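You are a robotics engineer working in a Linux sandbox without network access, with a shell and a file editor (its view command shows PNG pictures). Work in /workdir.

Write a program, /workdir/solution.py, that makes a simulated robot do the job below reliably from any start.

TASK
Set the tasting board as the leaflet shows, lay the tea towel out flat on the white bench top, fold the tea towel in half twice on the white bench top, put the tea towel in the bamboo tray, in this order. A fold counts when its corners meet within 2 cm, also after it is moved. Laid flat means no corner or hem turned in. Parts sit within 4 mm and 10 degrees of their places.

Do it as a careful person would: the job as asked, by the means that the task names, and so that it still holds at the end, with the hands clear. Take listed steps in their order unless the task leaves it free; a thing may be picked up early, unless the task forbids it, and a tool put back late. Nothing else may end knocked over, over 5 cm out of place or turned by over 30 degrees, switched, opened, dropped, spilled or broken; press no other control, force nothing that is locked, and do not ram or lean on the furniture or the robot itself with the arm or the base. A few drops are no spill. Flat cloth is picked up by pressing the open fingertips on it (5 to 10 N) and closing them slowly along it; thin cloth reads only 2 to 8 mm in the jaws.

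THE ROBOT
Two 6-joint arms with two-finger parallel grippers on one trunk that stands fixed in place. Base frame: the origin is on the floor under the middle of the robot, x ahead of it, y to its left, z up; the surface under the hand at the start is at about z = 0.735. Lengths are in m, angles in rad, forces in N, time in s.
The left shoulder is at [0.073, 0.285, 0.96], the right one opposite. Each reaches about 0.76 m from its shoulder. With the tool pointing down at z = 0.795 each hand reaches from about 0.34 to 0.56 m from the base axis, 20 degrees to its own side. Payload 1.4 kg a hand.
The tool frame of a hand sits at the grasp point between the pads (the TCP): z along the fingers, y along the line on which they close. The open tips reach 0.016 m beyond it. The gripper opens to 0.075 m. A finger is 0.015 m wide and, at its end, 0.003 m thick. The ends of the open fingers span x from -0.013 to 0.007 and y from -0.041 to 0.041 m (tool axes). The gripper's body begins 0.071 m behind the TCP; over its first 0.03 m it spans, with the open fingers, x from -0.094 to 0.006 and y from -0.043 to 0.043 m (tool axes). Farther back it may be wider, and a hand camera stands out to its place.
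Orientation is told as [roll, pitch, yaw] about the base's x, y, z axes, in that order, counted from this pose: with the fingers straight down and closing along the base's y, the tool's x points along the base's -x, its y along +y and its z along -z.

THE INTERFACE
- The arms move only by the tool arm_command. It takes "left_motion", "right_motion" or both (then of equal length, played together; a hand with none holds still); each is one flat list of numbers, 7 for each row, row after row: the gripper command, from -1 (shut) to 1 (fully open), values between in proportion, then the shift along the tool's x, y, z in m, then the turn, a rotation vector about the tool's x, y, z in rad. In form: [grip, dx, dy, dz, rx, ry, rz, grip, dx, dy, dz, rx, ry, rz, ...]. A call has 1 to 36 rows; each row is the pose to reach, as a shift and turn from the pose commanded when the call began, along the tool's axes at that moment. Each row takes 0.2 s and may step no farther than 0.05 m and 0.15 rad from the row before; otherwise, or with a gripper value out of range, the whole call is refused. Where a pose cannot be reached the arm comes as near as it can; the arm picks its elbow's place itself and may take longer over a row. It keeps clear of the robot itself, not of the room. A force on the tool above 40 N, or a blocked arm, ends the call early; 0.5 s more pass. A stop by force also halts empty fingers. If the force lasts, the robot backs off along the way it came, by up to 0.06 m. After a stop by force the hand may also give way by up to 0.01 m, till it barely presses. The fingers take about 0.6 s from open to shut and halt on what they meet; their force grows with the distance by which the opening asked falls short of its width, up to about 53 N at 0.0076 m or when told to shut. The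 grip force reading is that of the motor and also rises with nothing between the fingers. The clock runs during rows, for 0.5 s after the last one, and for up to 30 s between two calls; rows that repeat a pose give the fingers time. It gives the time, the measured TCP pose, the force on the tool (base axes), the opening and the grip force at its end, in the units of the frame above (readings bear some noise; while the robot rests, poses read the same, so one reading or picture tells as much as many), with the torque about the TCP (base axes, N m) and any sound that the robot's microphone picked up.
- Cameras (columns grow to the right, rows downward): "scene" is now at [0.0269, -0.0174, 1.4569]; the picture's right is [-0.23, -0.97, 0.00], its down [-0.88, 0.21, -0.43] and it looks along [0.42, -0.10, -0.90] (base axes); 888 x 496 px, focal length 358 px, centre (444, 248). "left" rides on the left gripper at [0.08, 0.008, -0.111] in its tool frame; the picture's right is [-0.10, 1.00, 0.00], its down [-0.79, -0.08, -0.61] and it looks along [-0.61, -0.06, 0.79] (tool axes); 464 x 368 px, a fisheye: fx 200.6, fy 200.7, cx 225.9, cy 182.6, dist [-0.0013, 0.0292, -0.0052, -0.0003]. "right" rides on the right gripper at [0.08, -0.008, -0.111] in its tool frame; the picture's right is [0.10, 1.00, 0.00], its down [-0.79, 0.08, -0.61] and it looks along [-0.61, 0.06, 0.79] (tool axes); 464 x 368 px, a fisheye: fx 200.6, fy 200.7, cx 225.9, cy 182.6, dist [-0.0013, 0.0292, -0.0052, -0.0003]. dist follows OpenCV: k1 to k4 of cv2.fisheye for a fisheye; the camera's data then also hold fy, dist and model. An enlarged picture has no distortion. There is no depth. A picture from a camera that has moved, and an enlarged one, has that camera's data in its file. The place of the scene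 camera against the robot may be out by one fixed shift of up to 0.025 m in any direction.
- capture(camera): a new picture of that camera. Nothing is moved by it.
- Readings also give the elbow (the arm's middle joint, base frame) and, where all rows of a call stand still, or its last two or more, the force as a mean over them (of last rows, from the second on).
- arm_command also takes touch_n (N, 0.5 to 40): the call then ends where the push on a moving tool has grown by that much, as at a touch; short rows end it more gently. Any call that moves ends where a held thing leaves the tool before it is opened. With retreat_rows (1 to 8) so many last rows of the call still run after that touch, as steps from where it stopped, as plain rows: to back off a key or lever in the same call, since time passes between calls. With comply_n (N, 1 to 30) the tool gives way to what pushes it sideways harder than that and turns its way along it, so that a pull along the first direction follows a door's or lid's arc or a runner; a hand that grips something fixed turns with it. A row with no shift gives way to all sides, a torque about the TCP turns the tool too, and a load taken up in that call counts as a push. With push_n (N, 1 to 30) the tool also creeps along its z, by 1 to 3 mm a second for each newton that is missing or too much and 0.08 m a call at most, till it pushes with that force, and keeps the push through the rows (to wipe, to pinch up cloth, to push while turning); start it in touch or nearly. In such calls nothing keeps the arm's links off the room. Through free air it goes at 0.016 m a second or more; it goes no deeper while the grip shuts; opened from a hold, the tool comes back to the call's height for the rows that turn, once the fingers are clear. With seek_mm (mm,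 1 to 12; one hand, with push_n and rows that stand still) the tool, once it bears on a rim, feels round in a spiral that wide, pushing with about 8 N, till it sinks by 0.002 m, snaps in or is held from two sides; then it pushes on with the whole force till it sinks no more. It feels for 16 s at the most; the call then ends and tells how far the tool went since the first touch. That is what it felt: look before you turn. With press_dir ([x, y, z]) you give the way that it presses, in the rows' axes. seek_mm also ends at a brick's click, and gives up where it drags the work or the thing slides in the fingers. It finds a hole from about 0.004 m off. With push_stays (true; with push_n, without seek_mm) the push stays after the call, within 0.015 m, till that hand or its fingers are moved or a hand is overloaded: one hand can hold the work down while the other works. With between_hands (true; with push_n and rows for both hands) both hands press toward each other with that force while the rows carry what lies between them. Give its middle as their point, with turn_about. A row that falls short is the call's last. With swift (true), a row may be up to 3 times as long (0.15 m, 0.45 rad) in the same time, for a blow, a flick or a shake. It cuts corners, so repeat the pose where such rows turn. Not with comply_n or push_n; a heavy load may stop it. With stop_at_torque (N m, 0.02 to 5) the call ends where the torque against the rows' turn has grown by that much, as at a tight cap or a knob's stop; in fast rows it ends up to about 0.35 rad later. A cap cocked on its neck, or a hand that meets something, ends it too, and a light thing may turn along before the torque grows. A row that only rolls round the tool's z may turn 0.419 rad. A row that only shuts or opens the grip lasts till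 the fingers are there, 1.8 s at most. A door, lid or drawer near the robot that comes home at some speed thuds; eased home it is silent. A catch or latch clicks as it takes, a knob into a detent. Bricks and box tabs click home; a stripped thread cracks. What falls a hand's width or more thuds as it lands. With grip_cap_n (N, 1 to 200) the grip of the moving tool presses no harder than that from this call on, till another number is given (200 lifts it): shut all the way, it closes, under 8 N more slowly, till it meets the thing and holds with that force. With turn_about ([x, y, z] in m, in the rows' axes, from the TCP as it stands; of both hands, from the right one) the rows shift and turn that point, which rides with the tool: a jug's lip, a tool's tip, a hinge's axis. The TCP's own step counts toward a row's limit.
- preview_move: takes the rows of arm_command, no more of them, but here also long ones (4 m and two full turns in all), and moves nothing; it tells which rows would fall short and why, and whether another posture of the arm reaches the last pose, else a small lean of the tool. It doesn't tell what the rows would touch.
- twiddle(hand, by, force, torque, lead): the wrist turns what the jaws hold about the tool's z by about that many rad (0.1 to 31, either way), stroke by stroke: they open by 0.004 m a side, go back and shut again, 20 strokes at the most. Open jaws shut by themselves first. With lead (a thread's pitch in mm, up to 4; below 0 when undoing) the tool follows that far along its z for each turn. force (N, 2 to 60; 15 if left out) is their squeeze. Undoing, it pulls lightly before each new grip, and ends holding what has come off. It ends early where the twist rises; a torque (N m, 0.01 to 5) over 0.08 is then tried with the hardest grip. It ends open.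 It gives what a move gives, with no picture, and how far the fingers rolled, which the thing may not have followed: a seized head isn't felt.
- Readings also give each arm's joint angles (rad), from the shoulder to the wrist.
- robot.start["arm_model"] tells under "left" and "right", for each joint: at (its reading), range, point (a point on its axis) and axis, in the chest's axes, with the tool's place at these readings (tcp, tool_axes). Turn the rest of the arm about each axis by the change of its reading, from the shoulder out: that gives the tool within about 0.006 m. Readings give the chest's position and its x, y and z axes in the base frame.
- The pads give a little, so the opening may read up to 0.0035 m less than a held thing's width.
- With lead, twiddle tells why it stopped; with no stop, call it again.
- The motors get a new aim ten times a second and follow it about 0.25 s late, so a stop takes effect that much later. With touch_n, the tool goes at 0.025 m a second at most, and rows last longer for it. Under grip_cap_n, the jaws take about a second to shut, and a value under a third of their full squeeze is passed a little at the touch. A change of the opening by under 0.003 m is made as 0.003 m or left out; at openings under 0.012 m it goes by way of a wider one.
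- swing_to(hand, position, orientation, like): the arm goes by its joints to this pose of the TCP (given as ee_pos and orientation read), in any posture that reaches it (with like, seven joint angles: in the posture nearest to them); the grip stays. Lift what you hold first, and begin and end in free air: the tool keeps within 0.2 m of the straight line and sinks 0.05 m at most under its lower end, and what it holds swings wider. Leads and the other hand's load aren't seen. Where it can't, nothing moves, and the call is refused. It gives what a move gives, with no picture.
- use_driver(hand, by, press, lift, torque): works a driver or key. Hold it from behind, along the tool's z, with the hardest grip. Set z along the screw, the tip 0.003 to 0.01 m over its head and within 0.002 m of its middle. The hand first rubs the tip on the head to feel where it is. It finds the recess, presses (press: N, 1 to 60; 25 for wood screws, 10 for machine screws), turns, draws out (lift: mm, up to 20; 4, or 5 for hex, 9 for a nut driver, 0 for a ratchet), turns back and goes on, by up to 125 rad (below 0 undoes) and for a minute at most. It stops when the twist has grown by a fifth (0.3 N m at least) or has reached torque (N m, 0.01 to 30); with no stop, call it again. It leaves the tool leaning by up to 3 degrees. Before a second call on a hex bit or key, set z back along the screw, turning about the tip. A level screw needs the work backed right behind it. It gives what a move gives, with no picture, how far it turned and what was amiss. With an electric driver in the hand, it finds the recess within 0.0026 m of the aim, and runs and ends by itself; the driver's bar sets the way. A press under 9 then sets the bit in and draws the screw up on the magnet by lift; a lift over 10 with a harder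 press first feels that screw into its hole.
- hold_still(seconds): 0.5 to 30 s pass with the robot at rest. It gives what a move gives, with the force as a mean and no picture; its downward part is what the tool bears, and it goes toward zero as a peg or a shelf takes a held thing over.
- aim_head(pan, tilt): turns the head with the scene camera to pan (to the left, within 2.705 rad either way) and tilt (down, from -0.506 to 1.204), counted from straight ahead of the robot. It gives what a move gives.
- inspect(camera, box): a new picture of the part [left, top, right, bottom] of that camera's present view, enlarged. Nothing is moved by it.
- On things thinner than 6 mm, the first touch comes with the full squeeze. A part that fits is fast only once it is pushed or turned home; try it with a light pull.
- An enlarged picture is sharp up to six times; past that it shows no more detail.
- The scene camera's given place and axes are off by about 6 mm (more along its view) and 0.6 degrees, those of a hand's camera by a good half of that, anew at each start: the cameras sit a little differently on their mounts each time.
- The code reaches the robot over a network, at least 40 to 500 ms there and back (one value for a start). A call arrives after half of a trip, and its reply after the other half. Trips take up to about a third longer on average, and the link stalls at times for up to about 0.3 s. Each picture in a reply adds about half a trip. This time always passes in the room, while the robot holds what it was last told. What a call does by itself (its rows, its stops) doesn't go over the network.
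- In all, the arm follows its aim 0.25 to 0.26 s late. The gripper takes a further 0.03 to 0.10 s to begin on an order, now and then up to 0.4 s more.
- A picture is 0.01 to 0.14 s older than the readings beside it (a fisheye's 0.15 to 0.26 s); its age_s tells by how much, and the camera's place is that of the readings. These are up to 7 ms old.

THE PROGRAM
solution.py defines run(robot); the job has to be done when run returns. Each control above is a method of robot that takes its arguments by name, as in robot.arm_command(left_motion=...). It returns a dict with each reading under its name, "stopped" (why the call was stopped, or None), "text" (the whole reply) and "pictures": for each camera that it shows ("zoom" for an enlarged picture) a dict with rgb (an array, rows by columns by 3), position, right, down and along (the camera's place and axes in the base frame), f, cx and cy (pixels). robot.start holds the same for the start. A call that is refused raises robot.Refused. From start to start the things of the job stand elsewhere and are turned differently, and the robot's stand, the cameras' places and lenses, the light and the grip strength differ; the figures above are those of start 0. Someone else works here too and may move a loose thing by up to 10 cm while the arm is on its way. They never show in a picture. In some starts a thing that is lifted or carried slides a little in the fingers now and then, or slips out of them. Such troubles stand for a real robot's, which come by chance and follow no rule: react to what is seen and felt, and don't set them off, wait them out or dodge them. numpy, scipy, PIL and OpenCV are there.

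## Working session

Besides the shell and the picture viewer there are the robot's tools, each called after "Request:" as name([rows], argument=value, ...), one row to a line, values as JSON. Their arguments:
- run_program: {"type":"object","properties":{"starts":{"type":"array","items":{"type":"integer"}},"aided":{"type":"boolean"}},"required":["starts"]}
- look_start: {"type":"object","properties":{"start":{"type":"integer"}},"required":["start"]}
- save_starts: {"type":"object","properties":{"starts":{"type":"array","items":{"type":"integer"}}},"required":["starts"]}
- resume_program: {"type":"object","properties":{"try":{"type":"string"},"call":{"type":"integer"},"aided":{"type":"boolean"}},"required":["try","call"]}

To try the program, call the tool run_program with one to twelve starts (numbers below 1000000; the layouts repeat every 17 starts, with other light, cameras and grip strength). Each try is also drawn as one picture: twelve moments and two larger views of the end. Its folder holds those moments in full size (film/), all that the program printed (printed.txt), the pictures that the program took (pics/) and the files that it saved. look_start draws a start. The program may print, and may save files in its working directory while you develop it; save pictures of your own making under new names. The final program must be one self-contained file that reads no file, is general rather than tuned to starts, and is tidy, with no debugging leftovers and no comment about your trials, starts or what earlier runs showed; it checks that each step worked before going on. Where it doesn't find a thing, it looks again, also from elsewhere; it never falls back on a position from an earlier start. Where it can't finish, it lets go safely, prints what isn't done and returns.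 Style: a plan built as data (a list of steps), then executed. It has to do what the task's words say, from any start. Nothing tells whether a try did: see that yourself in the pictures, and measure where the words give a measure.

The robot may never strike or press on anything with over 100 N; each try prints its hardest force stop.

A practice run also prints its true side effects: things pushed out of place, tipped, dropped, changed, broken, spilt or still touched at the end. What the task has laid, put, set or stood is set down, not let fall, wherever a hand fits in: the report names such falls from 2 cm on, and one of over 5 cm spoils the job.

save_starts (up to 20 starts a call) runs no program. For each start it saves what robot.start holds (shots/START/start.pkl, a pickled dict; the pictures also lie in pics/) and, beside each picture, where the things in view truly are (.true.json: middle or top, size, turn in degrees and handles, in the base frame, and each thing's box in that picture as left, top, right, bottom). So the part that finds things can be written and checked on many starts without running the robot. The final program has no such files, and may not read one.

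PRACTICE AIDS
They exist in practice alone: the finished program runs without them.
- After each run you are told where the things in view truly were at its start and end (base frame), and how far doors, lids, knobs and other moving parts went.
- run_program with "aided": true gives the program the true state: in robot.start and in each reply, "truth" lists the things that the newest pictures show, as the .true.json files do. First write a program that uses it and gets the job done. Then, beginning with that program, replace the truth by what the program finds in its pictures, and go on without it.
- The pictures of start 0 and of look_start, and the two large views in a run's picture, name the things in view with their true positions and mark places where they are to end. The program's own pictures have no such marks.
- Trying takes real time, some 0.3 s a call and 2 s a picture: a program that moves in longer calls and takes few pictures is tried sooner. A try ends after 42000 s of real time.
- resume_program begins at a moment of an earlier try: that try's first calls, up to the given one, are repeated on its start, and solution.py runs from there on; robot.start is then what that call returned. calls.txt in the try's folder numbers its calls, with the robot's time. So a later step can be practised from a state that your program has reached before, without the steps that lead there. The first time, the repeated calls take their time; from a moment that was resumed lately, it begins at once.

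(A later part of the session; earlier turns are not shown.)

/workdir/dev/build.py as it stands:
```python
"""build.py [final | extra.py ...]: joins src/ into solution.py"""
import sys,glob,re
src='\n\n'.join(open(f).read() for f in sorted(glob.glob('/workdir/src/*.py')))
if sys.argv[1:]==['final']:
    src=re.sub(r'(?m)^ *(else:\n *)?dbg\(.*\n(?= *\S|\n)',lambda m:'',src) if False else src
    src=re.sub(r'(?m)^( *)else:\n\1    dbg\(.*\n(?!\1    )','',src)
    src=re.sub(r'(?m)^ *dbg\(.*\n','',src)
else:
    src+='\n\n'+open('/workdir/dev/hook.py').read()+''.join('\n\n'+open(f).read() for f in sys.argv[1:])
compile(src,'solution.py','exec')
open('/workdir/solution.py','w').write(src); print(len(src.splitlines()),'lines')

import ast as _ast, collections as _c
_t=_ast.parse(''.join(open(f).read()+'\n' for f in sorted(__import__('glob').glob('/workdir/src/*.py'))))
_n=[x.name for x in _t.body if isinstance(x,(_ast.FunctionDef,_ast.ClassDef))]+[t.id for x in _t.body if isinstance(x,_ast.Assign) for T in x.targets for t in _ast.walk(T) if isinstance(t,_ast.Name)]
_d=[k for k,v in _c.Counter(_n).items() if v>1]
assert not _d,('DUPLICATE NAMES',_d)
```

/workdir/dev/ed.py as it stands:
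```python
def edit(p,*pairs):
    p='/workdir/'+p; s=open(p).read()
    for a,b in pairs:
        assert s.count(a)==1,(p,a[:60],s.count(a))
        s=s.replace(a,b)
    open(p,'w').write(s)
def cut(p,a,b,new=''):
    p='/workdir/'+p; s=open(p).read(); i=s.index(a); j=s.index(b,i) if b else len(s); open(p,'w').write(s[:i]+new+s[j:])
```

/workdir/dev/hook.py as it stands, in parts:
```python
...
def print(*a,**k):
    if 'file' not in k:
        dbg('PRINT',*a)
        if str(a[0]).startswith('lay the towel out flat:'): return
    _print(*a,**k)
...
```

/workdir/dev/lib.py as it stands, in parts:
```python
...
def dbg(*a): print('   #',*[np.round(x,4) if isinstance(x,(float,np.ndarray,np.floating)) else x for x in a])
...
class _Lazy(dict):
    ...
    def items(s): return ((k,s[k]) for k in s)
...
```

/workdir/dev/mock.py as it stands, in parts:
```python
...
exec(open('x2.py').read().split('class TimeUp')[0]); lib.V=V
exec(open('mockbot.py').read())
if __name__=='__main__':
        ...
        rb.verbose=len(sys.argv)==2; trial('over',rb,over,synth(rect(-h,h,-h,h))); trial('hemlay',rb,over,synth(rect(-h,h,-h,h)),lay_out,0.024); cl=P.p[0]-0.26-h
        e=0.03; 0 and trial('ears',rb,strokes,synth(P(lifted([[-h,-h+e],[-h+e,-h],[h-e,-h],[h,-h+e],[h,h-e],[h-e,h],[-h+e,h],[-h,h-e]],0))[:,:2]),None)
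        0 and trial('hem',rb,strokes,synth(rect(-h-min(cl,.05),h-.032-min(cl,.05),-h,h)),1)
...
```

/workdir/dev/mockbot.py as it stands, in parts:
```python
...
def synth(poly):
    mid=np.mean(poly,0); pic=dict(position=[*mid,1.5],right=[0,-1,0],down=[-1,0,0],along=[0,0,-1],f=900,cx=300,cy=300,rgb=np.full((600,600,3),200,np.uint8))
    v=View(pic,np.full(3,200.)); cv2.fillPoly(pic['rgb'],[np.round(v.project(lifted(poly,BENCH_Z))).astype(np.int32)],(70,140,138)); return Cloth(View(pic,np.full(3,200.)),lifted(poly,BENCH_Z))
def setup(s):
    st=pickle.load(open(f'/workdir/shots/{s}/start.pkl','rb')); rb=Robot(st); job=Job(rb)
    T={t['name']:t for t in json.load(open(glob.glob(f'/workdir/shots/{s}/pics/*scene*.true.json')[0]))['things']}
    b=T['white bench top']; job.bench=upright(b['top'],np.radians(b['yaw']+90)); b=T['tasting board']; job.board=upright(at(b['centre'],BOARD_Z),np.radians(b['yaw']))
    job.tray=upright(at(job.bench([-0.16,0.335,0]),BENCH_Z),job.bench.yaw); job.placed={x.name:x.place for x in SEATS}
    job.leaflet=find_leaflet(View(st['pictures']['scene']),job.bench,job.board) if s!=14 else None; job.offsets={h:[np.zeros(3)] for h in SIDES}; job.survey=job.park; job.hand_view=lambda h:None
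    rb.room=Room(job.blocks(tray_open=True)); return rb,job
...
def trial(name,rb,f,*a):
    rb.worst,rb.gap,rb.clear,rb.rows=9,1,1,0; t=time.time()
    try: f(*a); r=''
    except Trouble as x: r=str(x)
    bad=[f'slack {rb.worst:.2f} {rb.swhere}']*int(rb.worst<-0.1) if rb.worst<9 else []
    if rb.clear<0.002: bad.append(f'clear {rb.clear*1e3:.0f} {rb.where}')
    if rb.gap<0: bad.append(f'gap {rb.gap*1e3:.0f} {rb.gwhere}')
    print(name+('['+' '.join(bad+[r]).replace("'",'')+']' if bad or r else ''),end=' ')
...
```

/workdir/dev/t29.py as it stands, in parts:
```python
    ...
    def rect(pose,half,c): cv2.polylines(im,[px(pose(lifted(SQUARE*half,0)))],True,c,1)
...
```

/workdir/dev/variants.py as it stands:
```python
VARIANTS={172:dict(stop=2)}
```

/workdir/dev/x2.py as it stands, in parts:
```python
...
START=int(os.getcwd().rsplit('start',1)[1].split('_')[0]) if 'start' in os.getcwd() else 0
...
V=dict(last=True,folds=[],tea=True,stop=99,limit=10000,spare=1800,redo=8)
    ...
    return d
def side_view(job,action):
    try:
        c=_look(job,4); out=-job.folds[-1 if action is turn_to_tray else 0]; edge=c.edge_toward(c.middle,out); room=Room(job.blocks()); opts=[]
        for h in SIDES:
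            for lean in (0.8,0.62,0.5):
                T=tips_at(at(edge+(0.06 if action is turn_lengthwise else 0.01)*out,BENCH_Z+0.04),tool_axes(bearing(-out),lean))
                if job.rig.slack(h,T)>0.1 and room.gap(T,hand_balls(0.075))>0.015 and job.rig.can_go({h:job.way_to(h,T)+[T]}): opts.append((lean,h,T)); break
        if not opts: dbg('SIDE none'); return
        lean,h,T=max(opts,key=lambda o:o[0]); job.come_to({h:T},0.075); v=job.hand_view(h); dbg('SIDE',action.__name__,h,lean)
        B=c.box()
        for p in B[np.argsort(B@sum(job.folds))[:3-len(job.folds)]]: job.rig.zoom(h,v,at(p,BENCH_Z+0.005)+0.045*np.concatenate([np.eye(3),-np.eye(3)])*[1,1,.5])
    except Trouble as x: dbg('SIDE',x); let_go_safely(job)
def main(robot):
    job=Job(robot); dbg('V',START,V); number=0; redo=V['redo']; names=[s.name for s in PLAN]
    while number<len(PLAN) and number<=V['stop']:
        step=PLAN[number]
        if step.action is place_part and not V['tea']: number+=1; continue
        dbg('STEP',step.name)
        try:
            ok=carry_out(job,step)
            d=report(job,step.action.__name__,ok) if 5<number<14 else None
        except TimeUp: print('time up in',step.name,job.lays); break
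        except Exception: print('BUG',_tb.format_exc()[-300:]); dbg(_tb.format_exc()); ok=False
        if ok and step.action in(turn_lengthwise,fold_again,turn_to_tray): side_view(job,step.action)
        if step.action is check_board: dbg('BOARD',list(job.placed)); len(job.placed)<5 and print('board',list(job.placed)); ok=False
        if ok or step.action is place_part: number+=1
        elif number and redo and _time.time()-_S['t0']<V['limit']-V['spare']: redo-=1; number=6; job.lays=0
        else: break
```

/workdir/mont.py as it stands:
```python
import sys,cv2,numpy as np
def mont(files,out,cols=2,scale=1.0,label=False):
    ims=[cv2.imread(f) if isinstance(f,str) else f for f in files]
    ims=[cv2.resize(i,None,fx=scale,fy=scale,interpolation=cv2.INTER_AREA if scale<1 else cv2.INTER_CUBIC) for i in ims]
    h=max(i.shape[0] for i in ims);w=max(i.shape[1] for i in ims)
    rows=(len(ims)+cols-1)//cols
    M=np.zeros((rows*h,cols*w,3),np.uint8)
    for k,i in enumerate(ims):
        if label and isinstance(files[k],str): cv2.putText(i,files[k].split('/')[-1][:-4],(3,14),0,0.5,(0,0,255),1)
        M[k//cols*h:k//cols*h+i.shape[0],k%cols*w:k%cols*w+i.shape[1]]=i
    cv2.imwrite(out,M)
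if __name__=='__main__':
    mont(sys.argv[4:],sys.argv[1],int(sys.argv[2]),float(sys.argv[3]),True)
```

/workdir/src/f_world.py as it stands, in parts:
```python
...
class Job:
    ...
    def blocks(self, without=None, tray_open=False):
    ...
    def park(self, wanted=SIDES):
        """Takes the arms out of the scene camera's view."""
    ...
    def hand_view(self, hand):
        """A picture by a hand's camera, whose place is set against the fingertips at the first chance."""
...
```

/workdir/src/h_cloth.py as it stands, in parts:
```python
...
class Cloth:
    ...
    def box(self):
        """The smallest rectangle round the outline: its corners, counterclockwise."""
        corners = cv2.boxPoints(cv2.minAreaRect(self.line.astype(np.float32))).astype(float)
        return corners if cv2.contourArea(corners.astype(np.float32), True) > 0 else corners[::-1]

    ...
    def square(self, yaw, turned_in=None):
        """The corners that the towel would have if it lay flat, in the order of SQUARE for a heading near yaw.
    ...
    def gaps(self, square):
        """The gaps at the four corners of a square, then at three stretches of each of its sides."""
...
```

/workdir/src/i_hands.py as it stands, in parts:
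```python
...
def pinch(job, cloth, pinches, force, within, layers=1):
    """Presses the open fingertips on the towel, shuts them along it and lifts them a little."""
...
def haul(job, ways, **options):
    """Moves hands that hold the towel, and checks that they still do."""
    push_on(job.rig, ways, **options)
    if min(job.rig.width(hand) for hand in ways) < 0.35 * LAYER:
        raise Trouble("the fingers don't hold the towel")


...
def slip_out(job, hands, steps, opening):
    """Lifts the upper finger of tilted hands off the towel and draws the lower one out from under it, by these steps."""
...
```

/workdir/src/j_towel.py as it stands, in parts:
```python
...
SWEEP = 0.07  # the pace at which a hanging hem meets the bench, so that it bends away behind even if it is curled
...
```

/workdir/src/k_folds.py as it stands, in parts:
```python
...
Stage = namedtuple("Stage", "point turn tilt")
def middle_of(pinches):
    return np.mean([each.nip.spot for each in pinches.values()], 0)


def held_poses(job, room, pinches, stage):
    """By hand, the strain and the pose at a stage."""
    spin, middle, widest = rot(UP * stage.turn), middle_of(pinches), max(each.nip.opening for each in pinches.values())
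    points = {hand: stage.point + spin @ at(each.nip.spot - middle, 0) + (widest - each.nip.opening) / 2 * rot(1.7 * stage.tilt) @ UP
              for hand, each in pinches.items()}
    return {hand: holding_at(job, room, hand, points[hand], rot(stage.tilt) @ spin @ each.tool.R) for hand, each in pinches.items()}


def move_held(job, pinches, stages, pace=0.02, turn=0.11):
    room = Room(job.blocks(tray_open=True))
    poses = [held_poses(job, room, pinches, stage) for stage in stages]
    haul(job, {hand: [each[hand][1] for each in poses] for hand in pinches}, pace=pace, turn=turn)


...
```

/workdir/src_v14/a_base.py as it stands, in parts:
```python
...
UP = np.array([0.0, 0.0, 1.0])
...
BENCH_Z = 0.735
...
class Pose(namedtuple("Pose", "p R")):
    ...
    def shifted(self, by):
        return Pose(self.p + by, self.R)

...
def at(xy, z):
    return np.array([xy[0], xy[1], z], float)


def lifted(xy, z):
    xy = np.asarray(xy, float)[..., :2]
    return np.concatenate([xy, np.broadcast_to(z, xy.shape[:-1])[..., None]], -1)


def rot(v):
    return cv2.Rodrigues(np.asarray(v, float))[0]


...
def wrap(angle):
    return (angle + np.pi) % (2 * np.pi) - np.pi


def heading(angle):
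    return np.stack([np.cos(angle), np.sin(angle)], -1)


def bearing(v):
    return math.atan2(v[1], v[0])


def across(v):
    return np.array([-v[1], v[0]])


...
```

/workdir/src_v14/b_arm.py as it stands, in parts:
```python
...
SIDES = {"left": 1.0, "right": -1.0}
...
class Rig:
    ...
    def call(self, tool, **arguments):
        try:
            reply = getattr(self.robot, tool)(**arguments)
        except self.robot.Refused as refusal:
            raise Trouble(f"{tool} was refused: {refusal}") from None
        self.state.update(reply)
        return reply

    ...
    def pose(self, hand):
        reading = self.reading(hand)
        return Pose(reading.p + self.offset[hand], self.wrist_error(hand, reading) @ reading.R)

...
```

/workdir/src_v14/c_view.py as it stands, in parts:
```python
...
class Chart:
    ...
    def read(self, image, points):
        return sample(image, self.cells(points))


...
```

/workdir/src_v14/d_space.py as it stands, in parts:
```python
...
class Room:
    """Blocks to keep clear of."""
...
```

```bash
cd /workdir/dev; cat ../src/f_world.py; cat u4.py u5.py u6.py u7.py r2.py
```

```text
# ---------------------------------------------------------------- what is where

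BRISK = {"pace": 0.044, "turn": 0.135}
OPEN_HAND = hand_balls(0.05)
PATIENCE = 12000.0  # seconds after which the towel is not laid out anew


def parked(hand):
    return Pose(np.array([0.06, 0.56 * SIDES[hand], 0.97]), tool_axes(1.5 * SIDES[hand]))


def part_blocks(part):
    pose, kind = upright(part.pose.p, part.pose.yaw), part.kind
    base = pose.p[2]
    if kind is LID:
        return [Block(pose, np.zeros(2), kind.radius, base + 0.013), Block(pose, np.zeros(2), 0.007, base + kind.height)]
    blocks = [Block(pose, np.zeros(2), kind.radius, base + kind.height)]
    if kind is POT:
        blocks.append(Block(pose, np.array([0.048, 0.0]), 0.005, base + 0.045))
    return blocks


class Job:
    """The robot and what is known of the bench."""

    def __init__(self, robot):
        self.rig = Rig(robot)
        self.scene = self.board_view = None  # the last pictures of the whole bench and of the board
        self.bench = self.board = self.leaflet = self.tray = None
        self.placed = {}  # by seat name: the part's pose in the board's axes
        self.loose, self.cloth_blocks = [], []
        self.held = {}  # by hand: the part in it, posed in the tool's axes
        self.tuned = set()  # the hands whose cameras have been set against their fingers
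        self.offsets = {}  # by hand: its offset as set by the board or the tray, and at each good pinch since then
        self.twists = {}  # by hand: its twist as set by the board or the tray, and by each sight of the flat towel since
        self.failed = []  # ways of taking hold that came to nothing
        self.misses = dict.fromkeys(SIDES, 0)  # by hand: how many pinches in a row it has missed
        self.outer = {}  # by hand that holds the towel's edge: the side of the outer finger along the tool's y
        self.place = None  # where the towel is laid out; x points away from the robot
        self.folds = []  # for each fold, the way from the loose edges to its crease
        self.creases = []  # the ways to edges that are likely creases, each with the towel's area up to which that holds
        self.lays = 0  # how often the towel has been lifted to open it
        self.setbacks = 0  # how many of these lays in a row came to nothing
        self.mended = {}  # by the number of a flaw in the towel: how large it was at each try to mend it
        self.curled_end = 1.0  # 1 if the flat towel's far right corner stood higher than the far left one, else -1
        self.turned_over = False  # whether it lies as it was turned over, with its far hem turned in
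        self.chance = np.random.default_rng(0)

    def has_time(self):
        return self.rig.state["clock"] < PATIENCE

    def blocks(self, without=None, tray_open=False):
        blocks = [*ROBOT_BLOCKS, Block(self.board, BOARD_HALF, 0.0, BOARD_Z)]
        if self.leaflet:
            blocks.append(self.leaflet)
        if self.tray and tray_open:
            wall = upright([TRAY_HALF[0] - 0.004, 0, 0])
            blocks += [Block(self.tray @ upright([0, 0, 0], side * np.pi / 2) @ wall, np.array([0.004, TRAY_HALF[1]]), 0.0,
                             TRAY_RIM_Z) for side in range(4)]
        elif self.tray:
            blocks.append(Block(self.tray, TRAY_HALF, 0.0, TRAY_RIM_Z))
        return blocks + [block for part in self.on_board() + self.loose if part is not without
                         for block in part_blocks(part)]

    def on_board(self):
        return [Part(seat.kind, self.board @ self.placed[seat.name]) for seat in SEATS if seat.name in self.placed]

    def in_open(self, point, margin):
        """Whether a point is on the bench, and neither on nor behind the leaflet."""
        behind = self.leaflet and beyond_edge(self.leaflet.pose @ upright([0.3, 0, 0]),
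                                              self.leaflet.half + [0.31, 0.1], point) < 0
        return beyond_edge(self.bench, BENCH_HALF, point) < -margin and not behind

    def over(self, hand, pose, z, least=0.05):
        """A pose at a height over another, drawn in till it is in reach and clear of the leaflet."""
        pose = drawn_in(self.rig, hand, pose.at_height(z), least)
        for _ in range(24 if self.leaflet else 0):
            if Room([self.leaflet]).gap(pose, OPEN_HAND) > 0.02:
                break
            pose = pose.shifted(-0.005 * at(heading(facing_out(hand, pose.p)), 0))
        return pose

    def round_to(self, hand, a, b):
        """The way of an empty hand between two poses well over the bench."""
        return [self.over(hand, pose, pose.p[2], 0.0) for pose in way_round(self.rig, hand, a, b)]

    def rising(self, hand):
        """The way that lifts an empty hand well over the things on the bench."""
        pose = self.rig.pose(hand)
        return [self.over(hand, pose, z) for z in (0.83, 0.9) if z > pose.p[2] + 0.015] or [pose]

    def park(self, wanted=SIDES):
        """Takes the arms out of the scene camera's view."""
        rig = self.rig
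        hands = [hand for hand in wanted if norm(rig.pose(hand).p - parked(hand).p) > 0.05]
        for hand in [hand for hand in hands if hand not in self.held and rig.opening[hand] < 0.001]:
            rig.grip([hand], 0.036)
        for hand in [hand for hand in hands if not rig.elbow_up(hand)]:
            rig.swing(hand, parked(hand))
            hands.remove(hand)
        ways = {hand: self.rising(hand) for hand in hands}
        if ways:
            rig.move({hand: way + self.round_to(hand, way[-1], parked(hand)) for hand, way in ways.items()}, **BRISK)
        for hand in [hand for hand in wanted if hand in rig.unsure]:
            rig.swing(hand, parked(hand))

    def way_to(self, hand, pose):
        """The way of an empty hand to well over a pose."""
        up = self.rising(hand)
        return up + self.round_to(hand, up[-1], self.over(hand, pose, max(pose.p[2], 0.9), 0.3))

    def parted(self, poses):
        """Poses of the hands, moved aside toward their shoulders as far as it takes for them to rise and turn freely."""
        balls, room = hand_balls(0.04), Room(self.blocks())
        for _ in range(15 if len(poses) > 1 else 0):
            if self.rig.gap(poses, balls) > 0.05:
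                break
            steps = {hand: pose.shifted(0.01 * at(unit((shoulder(hand) - pose.p)[:2] + [0.25, 0]), 0))
                     for hand, pose in poses.items()}
            poses = {hand: step if room.gap(step, balls) > 0.015 and self.rig.slack(hand, step) > 0.02 else poses[hand]
                     for hand, step in steps.items()}
        return poses

    def come_to(self, goals, opening):
        """Brings empty hands down to poses from above."""
        rig, aside = self.rig, self.parted(goals)
        rig.move({hand: self.way_to(hand, pose) for hand, pose in aside.items()}, opening, **BRISK)
        rig.move({hand: [self.over(hand, pose, max(pose.p[2], 0.84), 0.02), pose] + [goals[hand]] * (aside is not goals)
                  for hand, pose in aside.items()})

    def survey(self):
        """Looks the bench over with the arms out of the way; gives the picture."""
        rig = self.rig
        self.park()
        view = self.scene = rig.look("scene")
        if self.tray is None:
            tray, score = find_tray(view, WORK_MIDDLE, 0.75, [])
            self.tray = levelled(tray, BENCH_Z) if score > 0.75 else None
        board, close = board_in_scene(rig, view, self.tray)
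        if self.board is None:
            rig.shift_camera("scene", [view, close], UP * (BOARD_Z - board.p[2]))
            board = board.at_height(BOARD_Z)
            self.bench = find_bench(view, robot_mask(rig, view))
            self.placed = {seat.name: seat.place for seat in seats_filled(close, board)}
        else:
            board = Pose(close.on_level(close.project(board.p), BOARD_Z), board.R)
        self.board, self.board_view = levelled(board, BOARD_Z), close
        self.leaflet = find_leaflet(view, self.bench, self.board) or self.leaflet
        others = [block for block in (Block(self.board, BOARD_HALF, 0.0, BOARD_Z), self.leaflet) if block]
        tray, score = find_tray(view, WORK_MIDDLE, 0.75, others)
        if score > 0.55:
            self.tray = levelled(tray, BENCH_Z)
        self.cloth_blocks = self.heap_blocks(view)
        self.loose = self.loose_parts(view) if len(self.placed) < len(SEATS) else []
        dbg("survey", self.board.p, np.degrees(self.board.yaw), list(self.placed), *[(p.kind.name, p.pose.p.round(3).tolist()) for p in self.loose])
        return view

    def heap_blocks(self, view):
        """Posts that stand for the crumpled towel."""
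        chart = Chart(WORK_MIDDLE, 0.6, 0.005, BENCH_Z + 0.01)
        cloth = (chart.draw(view, is_cloth(view)) > 0.5) & (beyond_edge(self.bench, BENCH_HALF, chart.points) < -0.02)
        depth = ndimage.distance_transform_edt(opened(cloth, 1))[::4, ::4] * chart.cell
        return [Block(upright(point), np.zeros(2), 0.011, BENCH_Z + min(0.02 + inset, 0.055))
                for point, inset in zip(chart.points[::4, ::4][depth > 0], depth[depth > 0])]

    def loose_parts(self, view):
        parts = []
        for kind in (POT, LID, CUP):
            for spot in spots_of(kind, view, WORK_MIDDLE, 0.75):
                taken = any(norm(spot - part.pose.p[:2]) < 0.033 for part in self.on_board() + parts)
                if taken or not self.in_open(spot, 0.005):
                    continue
                base = BOARD_Z - 0.002 if beyond_edge(self.board, BOARD_HALF, spot) < 0 else BENCH_Z
                middle = view.on_level(view.project(at(spot, BENCH_Z + 0.7 * kind.height)), base + 0.7 * kind.height)
                close = self.rig.zoom("scene", view, middle + 0.065 * np.concatenate([np.eye(3), -np.eye(3)]))
                fit = fit_part(kind.edges, close, upright(at(middle, base)), [0.005, 0.005, 0.0005], 0.01)
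                if fit.share > 0.5:
                    pose = spout_turn(close, fit.pose, np.arange(-3.1, 3.2, 0.1)) if kind is POT else fit.pose
                    parts.append(Part(kind, levelled(pose, base)))
                else:
                    dbg("not a", kind.name, spot, fit.share)
        return parts

    def hand_view(self, hand):
        """A picture by a hand's camera, whose place is set against the fingertips at the first chance."""
        rig = self.rig
        view = rig.look(hand)
        if hand not in self.tuned and hand not in self.held and rig.width(hand) > 0.03:
            tool = rig.pose(hand)
            fit = fit_pose([view], lambda eye, reach: finger_edges(rig.width(hand)), tool,
                           [0.004, 0.004, 0.004, 0, 0, 0], [0.006, 0.004, 0.002, 0.001])
            dbg("fingers", hand, tool.inverse()(fit.pose.p), fit.share)
            if fit.share > 0.7:
                rig.shift_camera(hand, [view], tool.p - fit.pose.p)
                self.tuned.add(hand)
        return view

    def finger_mask(self, hand, view):
        tool = self.rig.pose(hand)
        return view.covered([tool(cloud) for cloud in finger_clouds(self.rig.width(hand))], 2).astype(np.float32)

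    def sight_board(self, hand, view, parts=()):
        """Sets a hand right by the board as its camera sees it; True if the board is not where it was."""
        hidden = np.maximum(not_board(view), view.covered([part.pose(part.kind.body) for part in parts], 3))
        seen = sight_slab(view, self.board, BOARD_HALF, board_edges, hidden)
        moved = norm(seen.p - self.board.p) > 0.035 or abs(wrap(seen.yaw - self.board.yaw)) > 0.17
        if moved:
            self.board = levelled(seen, BOARD_Z)
        self.rig.register(hand, [view], seen, self.board)
        self.offsets[hand], self.twists[hand] = [self.rig.offset[hand]], [self.rig.twist[hand]]
        return moved

    def sight_tray(self, hand, view):
        """Sets a hand right by the tray as its camera sees it."""
        rim = self.tray.at_height(TRAY_RIM_Z)
        seen = sight_slab(view, rim, TRAY_HALF, tray_edges, not_board(view))
        if norm(seen.p - rim.p) > 0.04:
            raise Trouble("the tray isn't where it was")
        self.rig.register(hand, [view], seen, rim)
        self.offsets[hand], self.twists[hand] = [self.rig.offset[hand]], [self.rig.twist[hand]]

    def stray(self, hand):
        """How far a hand's offset is from its usual one."""
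        return self.rig.offset[hand] - np.median(self.offsets[hand], 0)


def sight_slab(view, guess, half, edges, hidden):
    """The pose of the board or the tray in a picture by a hand's camera."""
    def fitted(start, reaches):
        return fit_pose([view], edges, start, [0.012, 0.012, 0.008, 0.04, 0.04, 0.08],
                        [*reaches, 0.006, 0.003, 0.002, 0.001], [hidden])

    fit = fitted(guess, [])
    if fit.share < 0.75:
        chart = Chart(guess.p, 0.27, 0.004, guess.p[2])
        rough, _ = find_slab(chart, wood_evidence(view, chart), half, guess.yaw + np.arange(-0.6, 0.61, 0.06))
        fit = max(fit, *(fitted(start, reaches) for start in (guess, rough) for reaches in ([0.012], [0.02, 0.012])),
                  key=lambda f: f.share)
    dbg("slab seen", (fit.pose.p - guess.p) * 1e3, np.degrees(rotvec(fit.pose.R @ guess.R.T)), fit.share)
    if fit.share < 0.5:
        raise Trouble("the hand's camera doesn't show the board or the tray clearly")
    return fit.pose
from lib import *
# fold-2 pinch analysis: corners along (u) and across (v) relative to the loose-side tips
f=lambda v:','.join('%d'%round(x) for x in v)
for d in sorted(glob.glob('/workdir/runs/'+sys.argv[1]+'*')):
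    try: M=pickle.load(open(d+'/marks.pkl','rb'))
    except Exception: continue
    for i,m in enumerate(M):
        if m['tag']!='gathered' or len(M)<i+9 or M[i+2]['tag']!='lifted' or M[i+8]['tag']!='look': continue
        P=M[i-1]; h=max(SIDES,key=lambda h:P['w'][h]); T={k:tips_of(Pose(*P['tools'][k])) for k in SIDES}; v=unit((T[h]-T[OTHER[h]])[:2]); u=across(v)*np.sign(across(v)[0])
        o=np.argsort(P['C'][:,:2]@u); o=list(o[:2][np.argsort(-P['C'][o[:2],2])])+list(o[2:][np.argsort(P['C'][o[2:],2])])
        U=lambda m:(m['C'][o,:2]-tips_of(Pose(*m['tools'][h]))[:2])@u*1e3
        Vv=lambda m:(m['C'][o,:2]-tips_of(Pose(*m['tools'][h]))[:2])@v*1e3
        E=M[i+8]['C'][o]; L=M[i+5]; v2=unit((L['tools'][h][0]-L['tools'][OTHER[h]][0])[:2]); u2=across(v2)*np.sign(across(v2)[0]); e=(E-E.mean(0))*1e3
        dh=[(M[i+1]['tools'][k][0]-P['tools'][k][0])[:2]@u*1e3 for k in(h,OTHER[h])]
        print(d[-3:],m['n'],'u',f(U(P)),'v',f(Vv(P)),'| shut',f(U(M[i+1])),'v',f(Vv(M[i+1])),'hand',f(dh),'w%.1f,%.1f'%(M[i+1]['w'][h]*1e3,M[i+1]['w'][OTHER[h]]*1e3),'| hung v',f(Vv(M[i+3])),'| end u',f(e[:,:2]@u2),'v',f(e[:,:2]@v2),'z',f(E[:,2]*1e3-735))
from lib import *
# fold 1: shear (diagonal difference) against the result
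f=lambda v:','.join('%d'%round(x) for x in v)
for d in sorted(glob.glob('/workdir/runs/'+sys.argv[1]+'*')):
    try: M=pickle.load(open(d+'/marks.pkl','rb'))
    except Exception: continue
    for i,m in enumerate(M[:-8]):
        if [x['tag'] for x in M[i:i+9]]!=['pressed','shut','lifted','hung','ready','laid','opened','out','look']: continue
        P=m['C']; o=np.argsort(P[:,0]); o=list(o[:2][np.argsort(P[o[:2],1])])+list(o[2:][np.argsort(P[o[2:],1])]); P=P[o]*1e3; E=M[i+8]['C'][o]*1e3; H=M[i+3]['C'][o]*1e3
        print(d[-3:],m['n'],'diag %3d'%(norm((P[0]-P[3])[:2])-norm((P[1]-P[2])[:2])),'len',f([norm(P[0]-P[2]),norm(P[1]-P[3])]),'z',f(P[:,2]-735),'=> R',f(E[0]-E[2]),'L',f(E[1]-E[3]))
from lib import *
# tray transfer: corners behind the fingertips (u) and across (v), by layer
f=lambda v:','.join('%d'%round(x) for x in v)
for d in sorted(glob.glob('/workdir/runs/'+sys.argv[1]+'*')):
    try: M=pickle.load(open(d+'/marks.pkl','rb'))
    except Exception: continue
    for i,m in enumerate(M):
        if m['tag']=='gathered':
            P=M[i-1]; o=np.argsort(P['C'][:,0]); o=list(o[:2][np.argsort(-P['C'][o[:2],2])])+list(o[2:][np.argsort(P['C'][o[2:],2])])
        if [x['tag'] for x in M[i:i+9]]!=['down','round','round','round','shut','laid','opened','out','look']: continue
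        def uv(m,k):
            X=Pose(*k['tools']['left']); u=unit(X.R[:2,1]); e=(m['C'][o,:2]-tips_of(X)[:2])*1e3; u=u*np.sign((e@u).mean()); v=across(u)*np.sign((e@across(u)).mean()); return 'u '+f(e@u)+' v '+f(e@v)
        print(d[-3:],m['n'],uv(m,m),'| shut',uv(M[i+4],M[i+4]),'w%.1f>%.1f'%(M[i+4]['w']['left']*1e3,M[i+5]['w']['left']*1e3),'| laid',uv(M[i+5],M[i+5]),'| end',uv(M[i+8],M[i+5]),'z',f(M[i+8]['C'][o,2]*1e3-739))
from lib import *
rows=[]
for d in sorted(glob.glob('/workdir/runs/'+sys.argv[1]+'*')):
    try: M=pickle.load(open(d+'/marks.pkl','rb')); C=calls(d.split('/')[-1])
    except Exception: continue
    ns=np.array(list(C))
    for i,m in enumerate(M):
        if m['tag']!='slid': continue
        P=M[i-1]; h=min(SIDES,key=lambda h:P['tools'][h][0][2]); A,B=Pose(*P['tools'][h]),Pose(*m['tools'][h]); turn=wrap(bearing(B.R[:,1])-bearing(A.R[:,1]))
        j=np.argmax(norm(P['C']-A.p)); k=np.argmax(norm(P['C']-P['C'][j]))
        if norm(P['C'][j]-P['C'][k])<0.2 or abs(turn)<0.3: continue
        got=wrap(bearing(m['C'][j]-m['C'][k])-bearing(P['C'][j]-P['C'][k])); s=[]
        for x,T in((P,A),(m,B)):
            c=C[ns[ns<=x['n']].max()]; st=c['st']; ax=unit(np.cross(T.R[:,1],UP)); F=np.array(st[h+'_contact_force']); Mo=np.array(st[h+'_moment'])
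            s+=[T.R[2,1],Mo@ax,F[2]]
        rows.append((got/turn,d[-3:]+h[0],m['n'],turn,math.acos(-A.R[2,2]),*s))
for r in sorted(rows): print('%.2f %s %d turn %.2f lean %.2f | tilt %.3f M %.2f F %.0f | tilt %.3f M %.2f F %.0f'%r)
import sys,re,glob
# r2.py RUN [from to]: compact round table
for d in sorted(glob.glob('/workdir/runs/'+sys.argv[1]+'*')):
    lo,hi=(int(sys.argv[2]),int(sys.argv[3])) if len(sys.argv)>3 else (0,99999)
    print('==',d.split('/')[-1],end='')
    for l in open(d+'/dbg.txt'):
        w=l.split()
        if len(w)<3 or not w[0].isdigit() or not lo<=int(w[0])<=hi: continue
        if w[2]=='TRUE' and w[3]=='look':
            C=eval(re.search(r'\[\[.*?\]\]',l).group(0)); print(f"\n{w[0]} {w[4]} t{round(float(w[5])*1000-735)} z{','.join(str(c[2]-735) for c in C)}",end=' ')
        elif w[2]=='GAPS': print(w[3][0],' '.join(w[4:8]),''.join(x if max(map(int,x[1:].split(',')))>5 else '|' for x in w[8:12]),end=' ')
        elif w[2]=='LAY': print('>'+{'lay_out':'L','turn_over':'T'}.get(w[3],w[3])+{'0.011':'c','0.024':'h','0.038':'H'}.get(w[4],' '+w[4]),end=' ')
        elif w[2]=='MEND': print('>M'+w[3],end=' ')
        elif w[2]=='BACK': print('b'+str(int(float(w[3])*1000)),end=' ')
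        elif w[2]=='PRINT': print('!'+' '.join(w[3:]).split(': ')[-1][:32],end=' ')
        elif w[2]=='STEP' and 'towel' in l: print('#'+''.join(x[0] for x in w[3:]),end=' ')
    print()
```

```bash
cd /workdir/dev; python3 - <<'E'
from ed import *
import re
s=open('mock.py').read()
a=s.index("        e=0.03; 0 and trial"); 
s=s[:a]+'''        flat=synth(rect(-h,h,-h,h)); ir=lib.iron; N=[0]
        def ironed(job,c,g,l=1):
            r=rb.rows; ir(job,c,g,l); N[0]+=rb.rows-r>40
        lib.iron=ironed
        for k in range(4): job.park(); trial('i%d'%k,rb,ironed,job,flat,flat.gaps(flat.square(P.yaw))[k])
        print('n',N[0],end=' '); N[0]=0
        L={'c':flat}; pl=choose_lay; sl=slide_towel
        def laid(w): way=L['way']; g=L['p'][-1].point+way*0.02; u=across(way[:2]); return synth(np.array([g[:2]-b*way[:2]+e*w*u for b,e in ((0,-1),(0,1),(h,1),(h,-1))]))
        def spy(job,fold,p,w,way,turn,goals): L['p']=pl(job,fold,p,w,way,turn,goals); L['way']=way; L['pin']=p; L['c']=laid(w/2); return L['p']
        lib.choose_lay=spy
        def spy2(job,c,l,turn,goal):
            f=job.folds[-1]; sl(job,c,l,turn,goal); t=wrap(bearing(job.folds[-1])-bearing(f)); sh=t/turn if abs(turn)>1e-3 else 1; print('s%.1f'%t,end=' ')
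            L['c']=synth(c.middle+sh*(goal-c.middle)+(lifted(c.box()-c.middle,0)@rot(UP*t).T)[:,:2])
        lib.slide_towel=spy2
        lib.look_at_towel=lambda job,l=1:(job.park(),L['c'])[1]
        def show(): print(L['p'][-1].point[:2].round(2),*['%.2f'%x for x,_ in held_poses(job,rb.room,L['pin'],L['p'][-1]).values()],end=' ')
        if rb.verbose: lib.dbg=lambda *a:a[0] in('slide','crease pinches','lengthwise') and print('\\n',*a)
        job.curled_end=(1,-1)[s//17%2]
        trial('f1',rb,fold_once,job)
        if job.folds:
            show(); trial('iron',rb,iron_corners,job); print(N[0],end=' '); trial('turn',rb,turn_lengthwise,job); trial('f2',rb,fold_again,job)
        if len(job.folds)==2:
            show(); trial('iron',rb,iron_corners,job); print(N[0],end=' '); trial('turn',rb,turn_to_tray,job); trial('tray',rb,put_in_tray,job)
        lib.choose_lay=pl; lib.slide_towel=sl; lib.iron=ir; print()
'''
open('mock.py','w').write(s)
s=open('mockbot.py').read().replace("job.offsets={h:[np.zeros(3)] for h in SIDES};","job.offsets={h:[np.zeros(3)] for h in SIDES}; job.twists={h:[np.zeros(3)] for h in SIDES};")
open('mockbot.py','w').write(s)
E
cat lib.py | head -30; time python3 mock.py 0 3 22
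```

```text
import glob as _g
def dbg(*a): print('   #',*[np.round(x,4) if isinstance(x,(float,np.ndarray,np.floating)) else x for x in a])
for _f in sorted(_g.glob('/workdir/src/*.py')):
    exec(compile(open(_f).read(),_f,'exec'))
import pickle,sys,glob
sys.path.insert(0,'/workdir')
from mont import mont
np.set_printoptions(precision=4,suppress=True,linewidth=170)
def bgr(v): return np.clip(v.rgb[...,::-1]*200,0,255).astype(np.uint8).copy()
def dots(im,uv,c=(0,0,255),r=1):
    for p in np.asarray(uv).reshape(-1,2):
        if np.all(np.abs(p)<5000): cv2.circle(im,(int(round(p[0]*16)),int(round(p[1]*16))),int(r*16),c,-1,cv2.LINE_AA,4)
    return im
def tr(e,name): return [t for t in e['truth'] if t['name']==name and 'centre' in t]
class _Lazy(dict):
    def __getitem__(s,k): return pickle.load(open(dict.__getitem__(s,k),'rb'))
    def items(s): return ((k,s[k]) for k in s)
def views(run):
    d=glob.glob(f'/workdir/data/{run}')
    if d: return _Lazy(sorted((int(f.split('/')[-1][:-4]),f) for f in glob.glob(d[0]+'/*.pkl')))
    V=pickle.load(open(glob.glob(f'/workdir/runs/{run}')[0]+'/views.pkl','rb')); return {e['n']:e for e in V}
def view_of(e):
    p=dict(e['pic']); p['rgb']=cv2.imdecode(p['rgb'],-1); v=View(p,e['white']); v.pose=Pose(*e['pose']); return v
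def calls(name):
    f=open(f'/workdir/data/{name}/calls.pks','rb'); C={}
    while True:
        try: c=pickle.load(f); C[c['n']]=c
        except Exception: return C
0 [ 0.41 -0.09] over hemlay i0 i1 i2[slack -7.59 (l, [0.09, 0.28, 0.75], iron, step_finger) clear -107 (l, [0.09, 0.28, 0.75], 1, iron, step_finger) ] i3 n 4 f1 [ 0.41 -0.07] 0.00 0.00 iron[slack -1.88 (l, [0.23, 0.21, 0.75], iron, step_finger) clear -32 (l, [0.2, 0.22, 0.75], 1, iron, step_finger) ] 2 s1.6 turn f2[gap -10 [press_on, settle, [[0.46, -0.09, 0.76], [0.43, -0.19, 0.73]], [np.float64(-0.7), np.float64(-0.8)]] ] [ 0.43 -0.03] 0.00 0.01 iron[slack -7.61 (l, [0.09, 0.28, 0.75], iron, step_finger) clear -107 (l, [0.09, 0.28, 0.75], 1, iron, step_finger) ] 3 s-1.6 turn tray 
3 [0.44 0.06] over hemlay i0 i1[slack -7.62 (r, [0.09, -0.28, 0.75], iron, step_finger) clear -98 (r, [0.09, -0.28, 0.75], 2, iron, step_finger) ] i2[slack -1.83 (l, [0.21, 0.26, 0.75], iron, step_finger) clear -24 (l, [0.21, 0.26, 0.75], 0, iron, step_finger) ] i3[slack -7.78 (r, [0.08, -0.27, 0.75], iron, step_finger) clear -108 (r, [0.08, -0.27, 0.78], 2, iron, lift_off) ] n 4 f1[slack -6.19 (r, [0.07, -0.27, 0.83], <lambda>, park) clear -87 (r, [0.07, -0.27, 0.83], 2, <lambda>, park) ] [0.43 0.06] 0.00 0.00 iron[slack -1.88 (r, [0.23, -0.22, 0.75], iron, step_finger) clear -26 (r, [0.2, -0.23, 0.75], 2, iron, step_finger) ] 2 s1.6 turn f2 [0.43 0.04] 0.00 0.01 iron[slack -1.87 (l, [0.23, 0.22, 0.75], iron, step_finger) clear -31 (l, [0.2, 0.23, 0.75], 1, iron, step_finger) ] 3 s-1.6 turn tray 
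22 [0.4 0.1] over hemlay i0[slack -0.32 (l, [0.23, 0.05, 0.75], iron, step_finger) clear -2 (l, [0.23, 0.05, 0.75], 0, iron, step_finger) ] i1[slack -7.58 (r, [0.08, -0.28, 0.75], iron, step_finger) clear -110 (r, [0.09, -0.28, 0.75], 2, iron, step_finger) ] i2 i3[clear 0 (l, [0.24, 0.3, 0.75], 7, iron, step_finger) ] n 4 f1 [0.42 0.14] 0.00 0.00 iron[slack -7.74 (r, [0.09, -0.28, 0.75], iron, step_finger) clear -102 (r, [0.09, -0.28, 0.75], 2, iron, step_finger) ] 2 s-1.3 turn f2[gap -9 [press_on, settle, [[0.44, 0.11, 0.78], [0.44, 0.01, 0.76]], [np.float64(-0.69), np.float64(-0.75)]] ] [0.42 0.16] 0.00 0.00 iron 3 s-1.6 turn tray 
real	0m28.390s
user	0m27.654s
sys	0m0.223s
```

```bash
cd /workdir/dev; echo "lib.wind_up=lambda *a:np.zeros(6); lib.JOINT_DRAG=lib.JOINT_DRAG*0.001" >> mockbot.py; time python3 mock.py 0 3 22 1 19 4 6 24 9 27 11 12 30 14 32 16
```

```text
0 [ 0.41 -0.09] over hemlay i0 i1 i2 i3 n 4 f1 [ 0.41 -0.07] 0.00 0.00 iron 2 s1.6 turn f2 [ 0.43 -0.03] 0.00 0.01 iron 3 s-1.6 turn tray 
3 [0.44 0.06] over hemlay i0 i1 i2 i3 n 4 f1 [0.43 0.06] 0.00 0.00 iron 2 s1.6 turn f2 [0.43 0.04] 0.00 0.01 iron 3 s-1.6 turn tray 
22 [0.4 0.1] over hemlay i0 i1 i2 i3 n 4 f1 [0.42 0.14] 0.00 0.00 iron 2 s-1.3 turn f2 [0.42 0.16] 0.00 0.00 iron 3 s-1.6 turn tray 
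1 [ 0.41 -0.06] over hemlay i0 i1 i2 i3 n 4 f1 [ 0.4  -0.06] 0.00 0.00 iron 2 s1.3 turn f2 [ 0.43 -0.02] 0.00 0.12 iron 3 s-1.6 turn tray 
19 [ 0.45 -0.  ] over hemlay i0 i1 i2 i3 n 4 f1 [ 0.42 -0.  ] 0.00 0.00 iron 2 s-1.6 turn f2 [ 0.42 -0.02] 0.00 0.01 iron 3 s-1.6 turn tray 
4 [0.43 0.01] over hemlay i0 i1 i2 i3 n 4 f1 [0.42 0.01] 0.00 0.00 iron 2 s1.6 turn f2 [ 0.43 -0.03] 0.00 0.01 iron 3 s-1.6 turn tray 
6 [ 0.45 -0.02] over hemlay i0 i1 i2 i3 n 4 f1 [ 0.44 -0.02] 0.00 0.00 iron 2 s1.3 turn f2 [ 0.41 -0.06] 0.00 0.10 iron 3 s-1.6 turn tray 
24 [ 0.44 -0.06] over hemlay i0 i1 i2 i3 n 4 f1 [ 0.43 -0.07] 0.00 0.00 iron 2 s-1.6 turn f2 [ 0.43 -0.07] 0.00 0.01 iron 3 s-1.7 turn tray 
9 [ 0.42 -0.05] over hemlay i0 i1 i2 i3 n 4 f1 [ 0.4  -0.05] 0.00 0.00 iron 2 s1.6 turn f2 [ 0.4  -0.07] 0.00 0.01 iron 3 s-1.6 turn tray 
27 [0.41 0.07] over hemlay i0 i1 i2 i3 n 4 f1 [0.38 0.07] 0.00 0.00 iron 2 s-1.9 turn f2 [0.41 0.11] 0.00 0.01 iron 3 s-1.6 turn tray 
11 [0.45 0.03] over hemlay i0 i1 i2 i3 n 4 f1 [0.42 0.03] 0.00 0.00 iron 2 s1.6 turn f2 [ 0.42 -0.01] 0.00 0.00 iron 3 s-1.6 turn tray 
12 [ 0.41 -0.05] over hemlay i0 i1 i2 i3 n 4 f1 [ 0.4  -0.05] 0.00 0.00 iron 2 s1.6 turn f2 [0.43 0.01] 0.00 0.01 iron 3 s-1.6 turn tray 
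30 [ 0.46 -0.06] over hemlay i0 i1 i2 i3 n 4 f1 [ 0.43 -0.07] 0.00 0.00 iron 2 s-1.6 turn f2 [ 0.45 -0.07] 0.00 0.01 iron 3 s-1.7 turn tray 
14 [ 0.43 -0.  ] over hemlay i0 i1 i2 i3 n 4 f1 [ 0.42 -0.  ] 0.00 0.00 iron 2 s1.6 turn f2 [ 0.4  -0.02] 0.00 0.01 iron 3 s-1.6 turn tray 
32 [0.42 0.01] over hemlay i0 i1 i2 i3 n 4 f1 [0.4  0.01] 0.00 0.00 iron 2 s-1.6 turn f2[clear 1 (r, [0.43, -0.09, 0.78], 13, fold_by_crease, move_held) ] [ 0.4  -0.03] 0.00 0.00 iron 3 s-1.6 turn tray 
16 [ 0.43 -0.  ] over hemlay i0 i1 i2 i3 n 4 f1 [ 0.42 -0.  ] 0.00 0.00 iron 2 s1.6 turn f2 [ 0.4  -0.02] 0.00 0.01 iron 3 s-1.6 turn tray 
real	2m0.977s
user	2m0.374s
sys	0m0.461s
```

```bash
cd /workdir/dev; python3 - <<'E'
s=open('x2.py').read()
a=s.index("def side_view"); b=s.index("def main")
s=s[:a]+'''ARCH=(0.0055,0.004,0.008)[START%3]
def fold_by_crease(job, cloth, fold, pinches, stages, way):
    first, level = stages[0], np.zeros(3)
    start, top = at(middle_of(pinches), BENCH_Z), at(middle_of(pinches), first.point[2])
    pinch(job, cloth, pinches, fold.force, 0.002, fold.layers)
    move_held(job, pinches, [Stage(start + share * (top - start), 0.0, level) for share in (0.3, 0.65, 1.0)])
    dbg("TRUE", "hung", [job.hand_view(hand) and 0 for hand in pinches])
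    move_held(job, pinches, [Stage(top + share * (first.point - top), share * first.turn, level) for share in (0.33, 0.66, 1.0)])
    job.rig.call("hold_still", seconds=1.0)
    dbg("TRUE", "ready")
    if fold.layers==1 and V.get('tilt',START%2):
        room=Room(job.blocks(tray_open=True)); P={h:p for h,(_,p) in held_poses(job,room,pinches,first).items()}
        mid=(P['left'].p+P['right'].p)/2
        for ang in (0.45,-0.45,0.2):
            T={h:p.shifted(rot(ang*way)@(p.p-mid)-(p.p-mid)+0.137*abs(math.sin(ang))*UP) for h,p in P.items()}
            haul(job,{h:[T[h]] for h in P},pace=0.02); job.rig.call("hold_still", seconds=1.0); dbg("TRUE","tilt",ang)
            haul(job,{h:[P[h]] for h in P},pace=0.02); job.rig.call("hold_still", seconds=1.0); dbg("TRUE","level")
    move_held(job, pinches, stages[1:], [SWEEP, 0.035, 0.02, 0.012, 0.012], 0.25)
    dbg("TRUE", "laid", [job.rig.pose(h).R[:, 2].round(2).tolist() for h in pinches])
    slip_out(job, pinches, [0.045 * way + 0.006 * UP], 0.01 + 0.002 * fold.layers)
    job.folds = [heading(bearing(earlier) + first.turn) for earlier in job.folds] + [way[:2]]
'''+s[b:]
s=s.replace("5<number<14","5<number<16").replace("        if ok and step.action in(turn_lengthwise,fold_again,turn_to_tray): side_view(job,step.action)\n","")
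open('x2.py','w').write(s)
E
echo "VARIANTS={('run',66):dict(tea=False,limit=4000,spare=900)}" > variants.py; python3 mock.py 0; python3 build.py x2.py; ls ../runs | tail -3; df -h /workdir | tail -1; du -sh ../data ../runs
```

```text
0 [ 0.41 -0.09] over hemlay i0 i1 i2 i3 n 4 
 crease pinches ('right', [0.41, -0.233], [0.0, 0.0, -1.0], 1.57, 0.83) ('left', [0.41, 0.043], [0.0, -0.12, -0.99], -1.57, 0.88)
f1 [ 0.41 -0.07] 0.00 0.00 iron 2 
 lengthwise (0.025, -0.03) 0.0 1

 slide right 4.9388956545931535 1.5707962830835083 [ 0.463 -0.075] [ 0.435 -0.125  0.752] 0.0
s1.6 turn 
 crease pinches ('right', [0.435, -0.181], [-0.0, 0.66, -0.75], 1.57, 0.64) ('left', [0.435, -0.069], [0.0, -0.72, -0.7], -1.57, 0.65)
f2 [ 0.43 -0.03] 0.00 0.01 iron 3 
 slide right 4.873547391065109 -1.5707962830835083 [ 0.478 -0.035] [ 0.3612 -0.0756  0.7523] 1.5707963267948966
s-1.6 turn tray 
3102 lines
065_start244
065_start247
065_start249
/dev/vda        252G   14G   68G  18% /
5.4G	../data
6.8G	../runs
```

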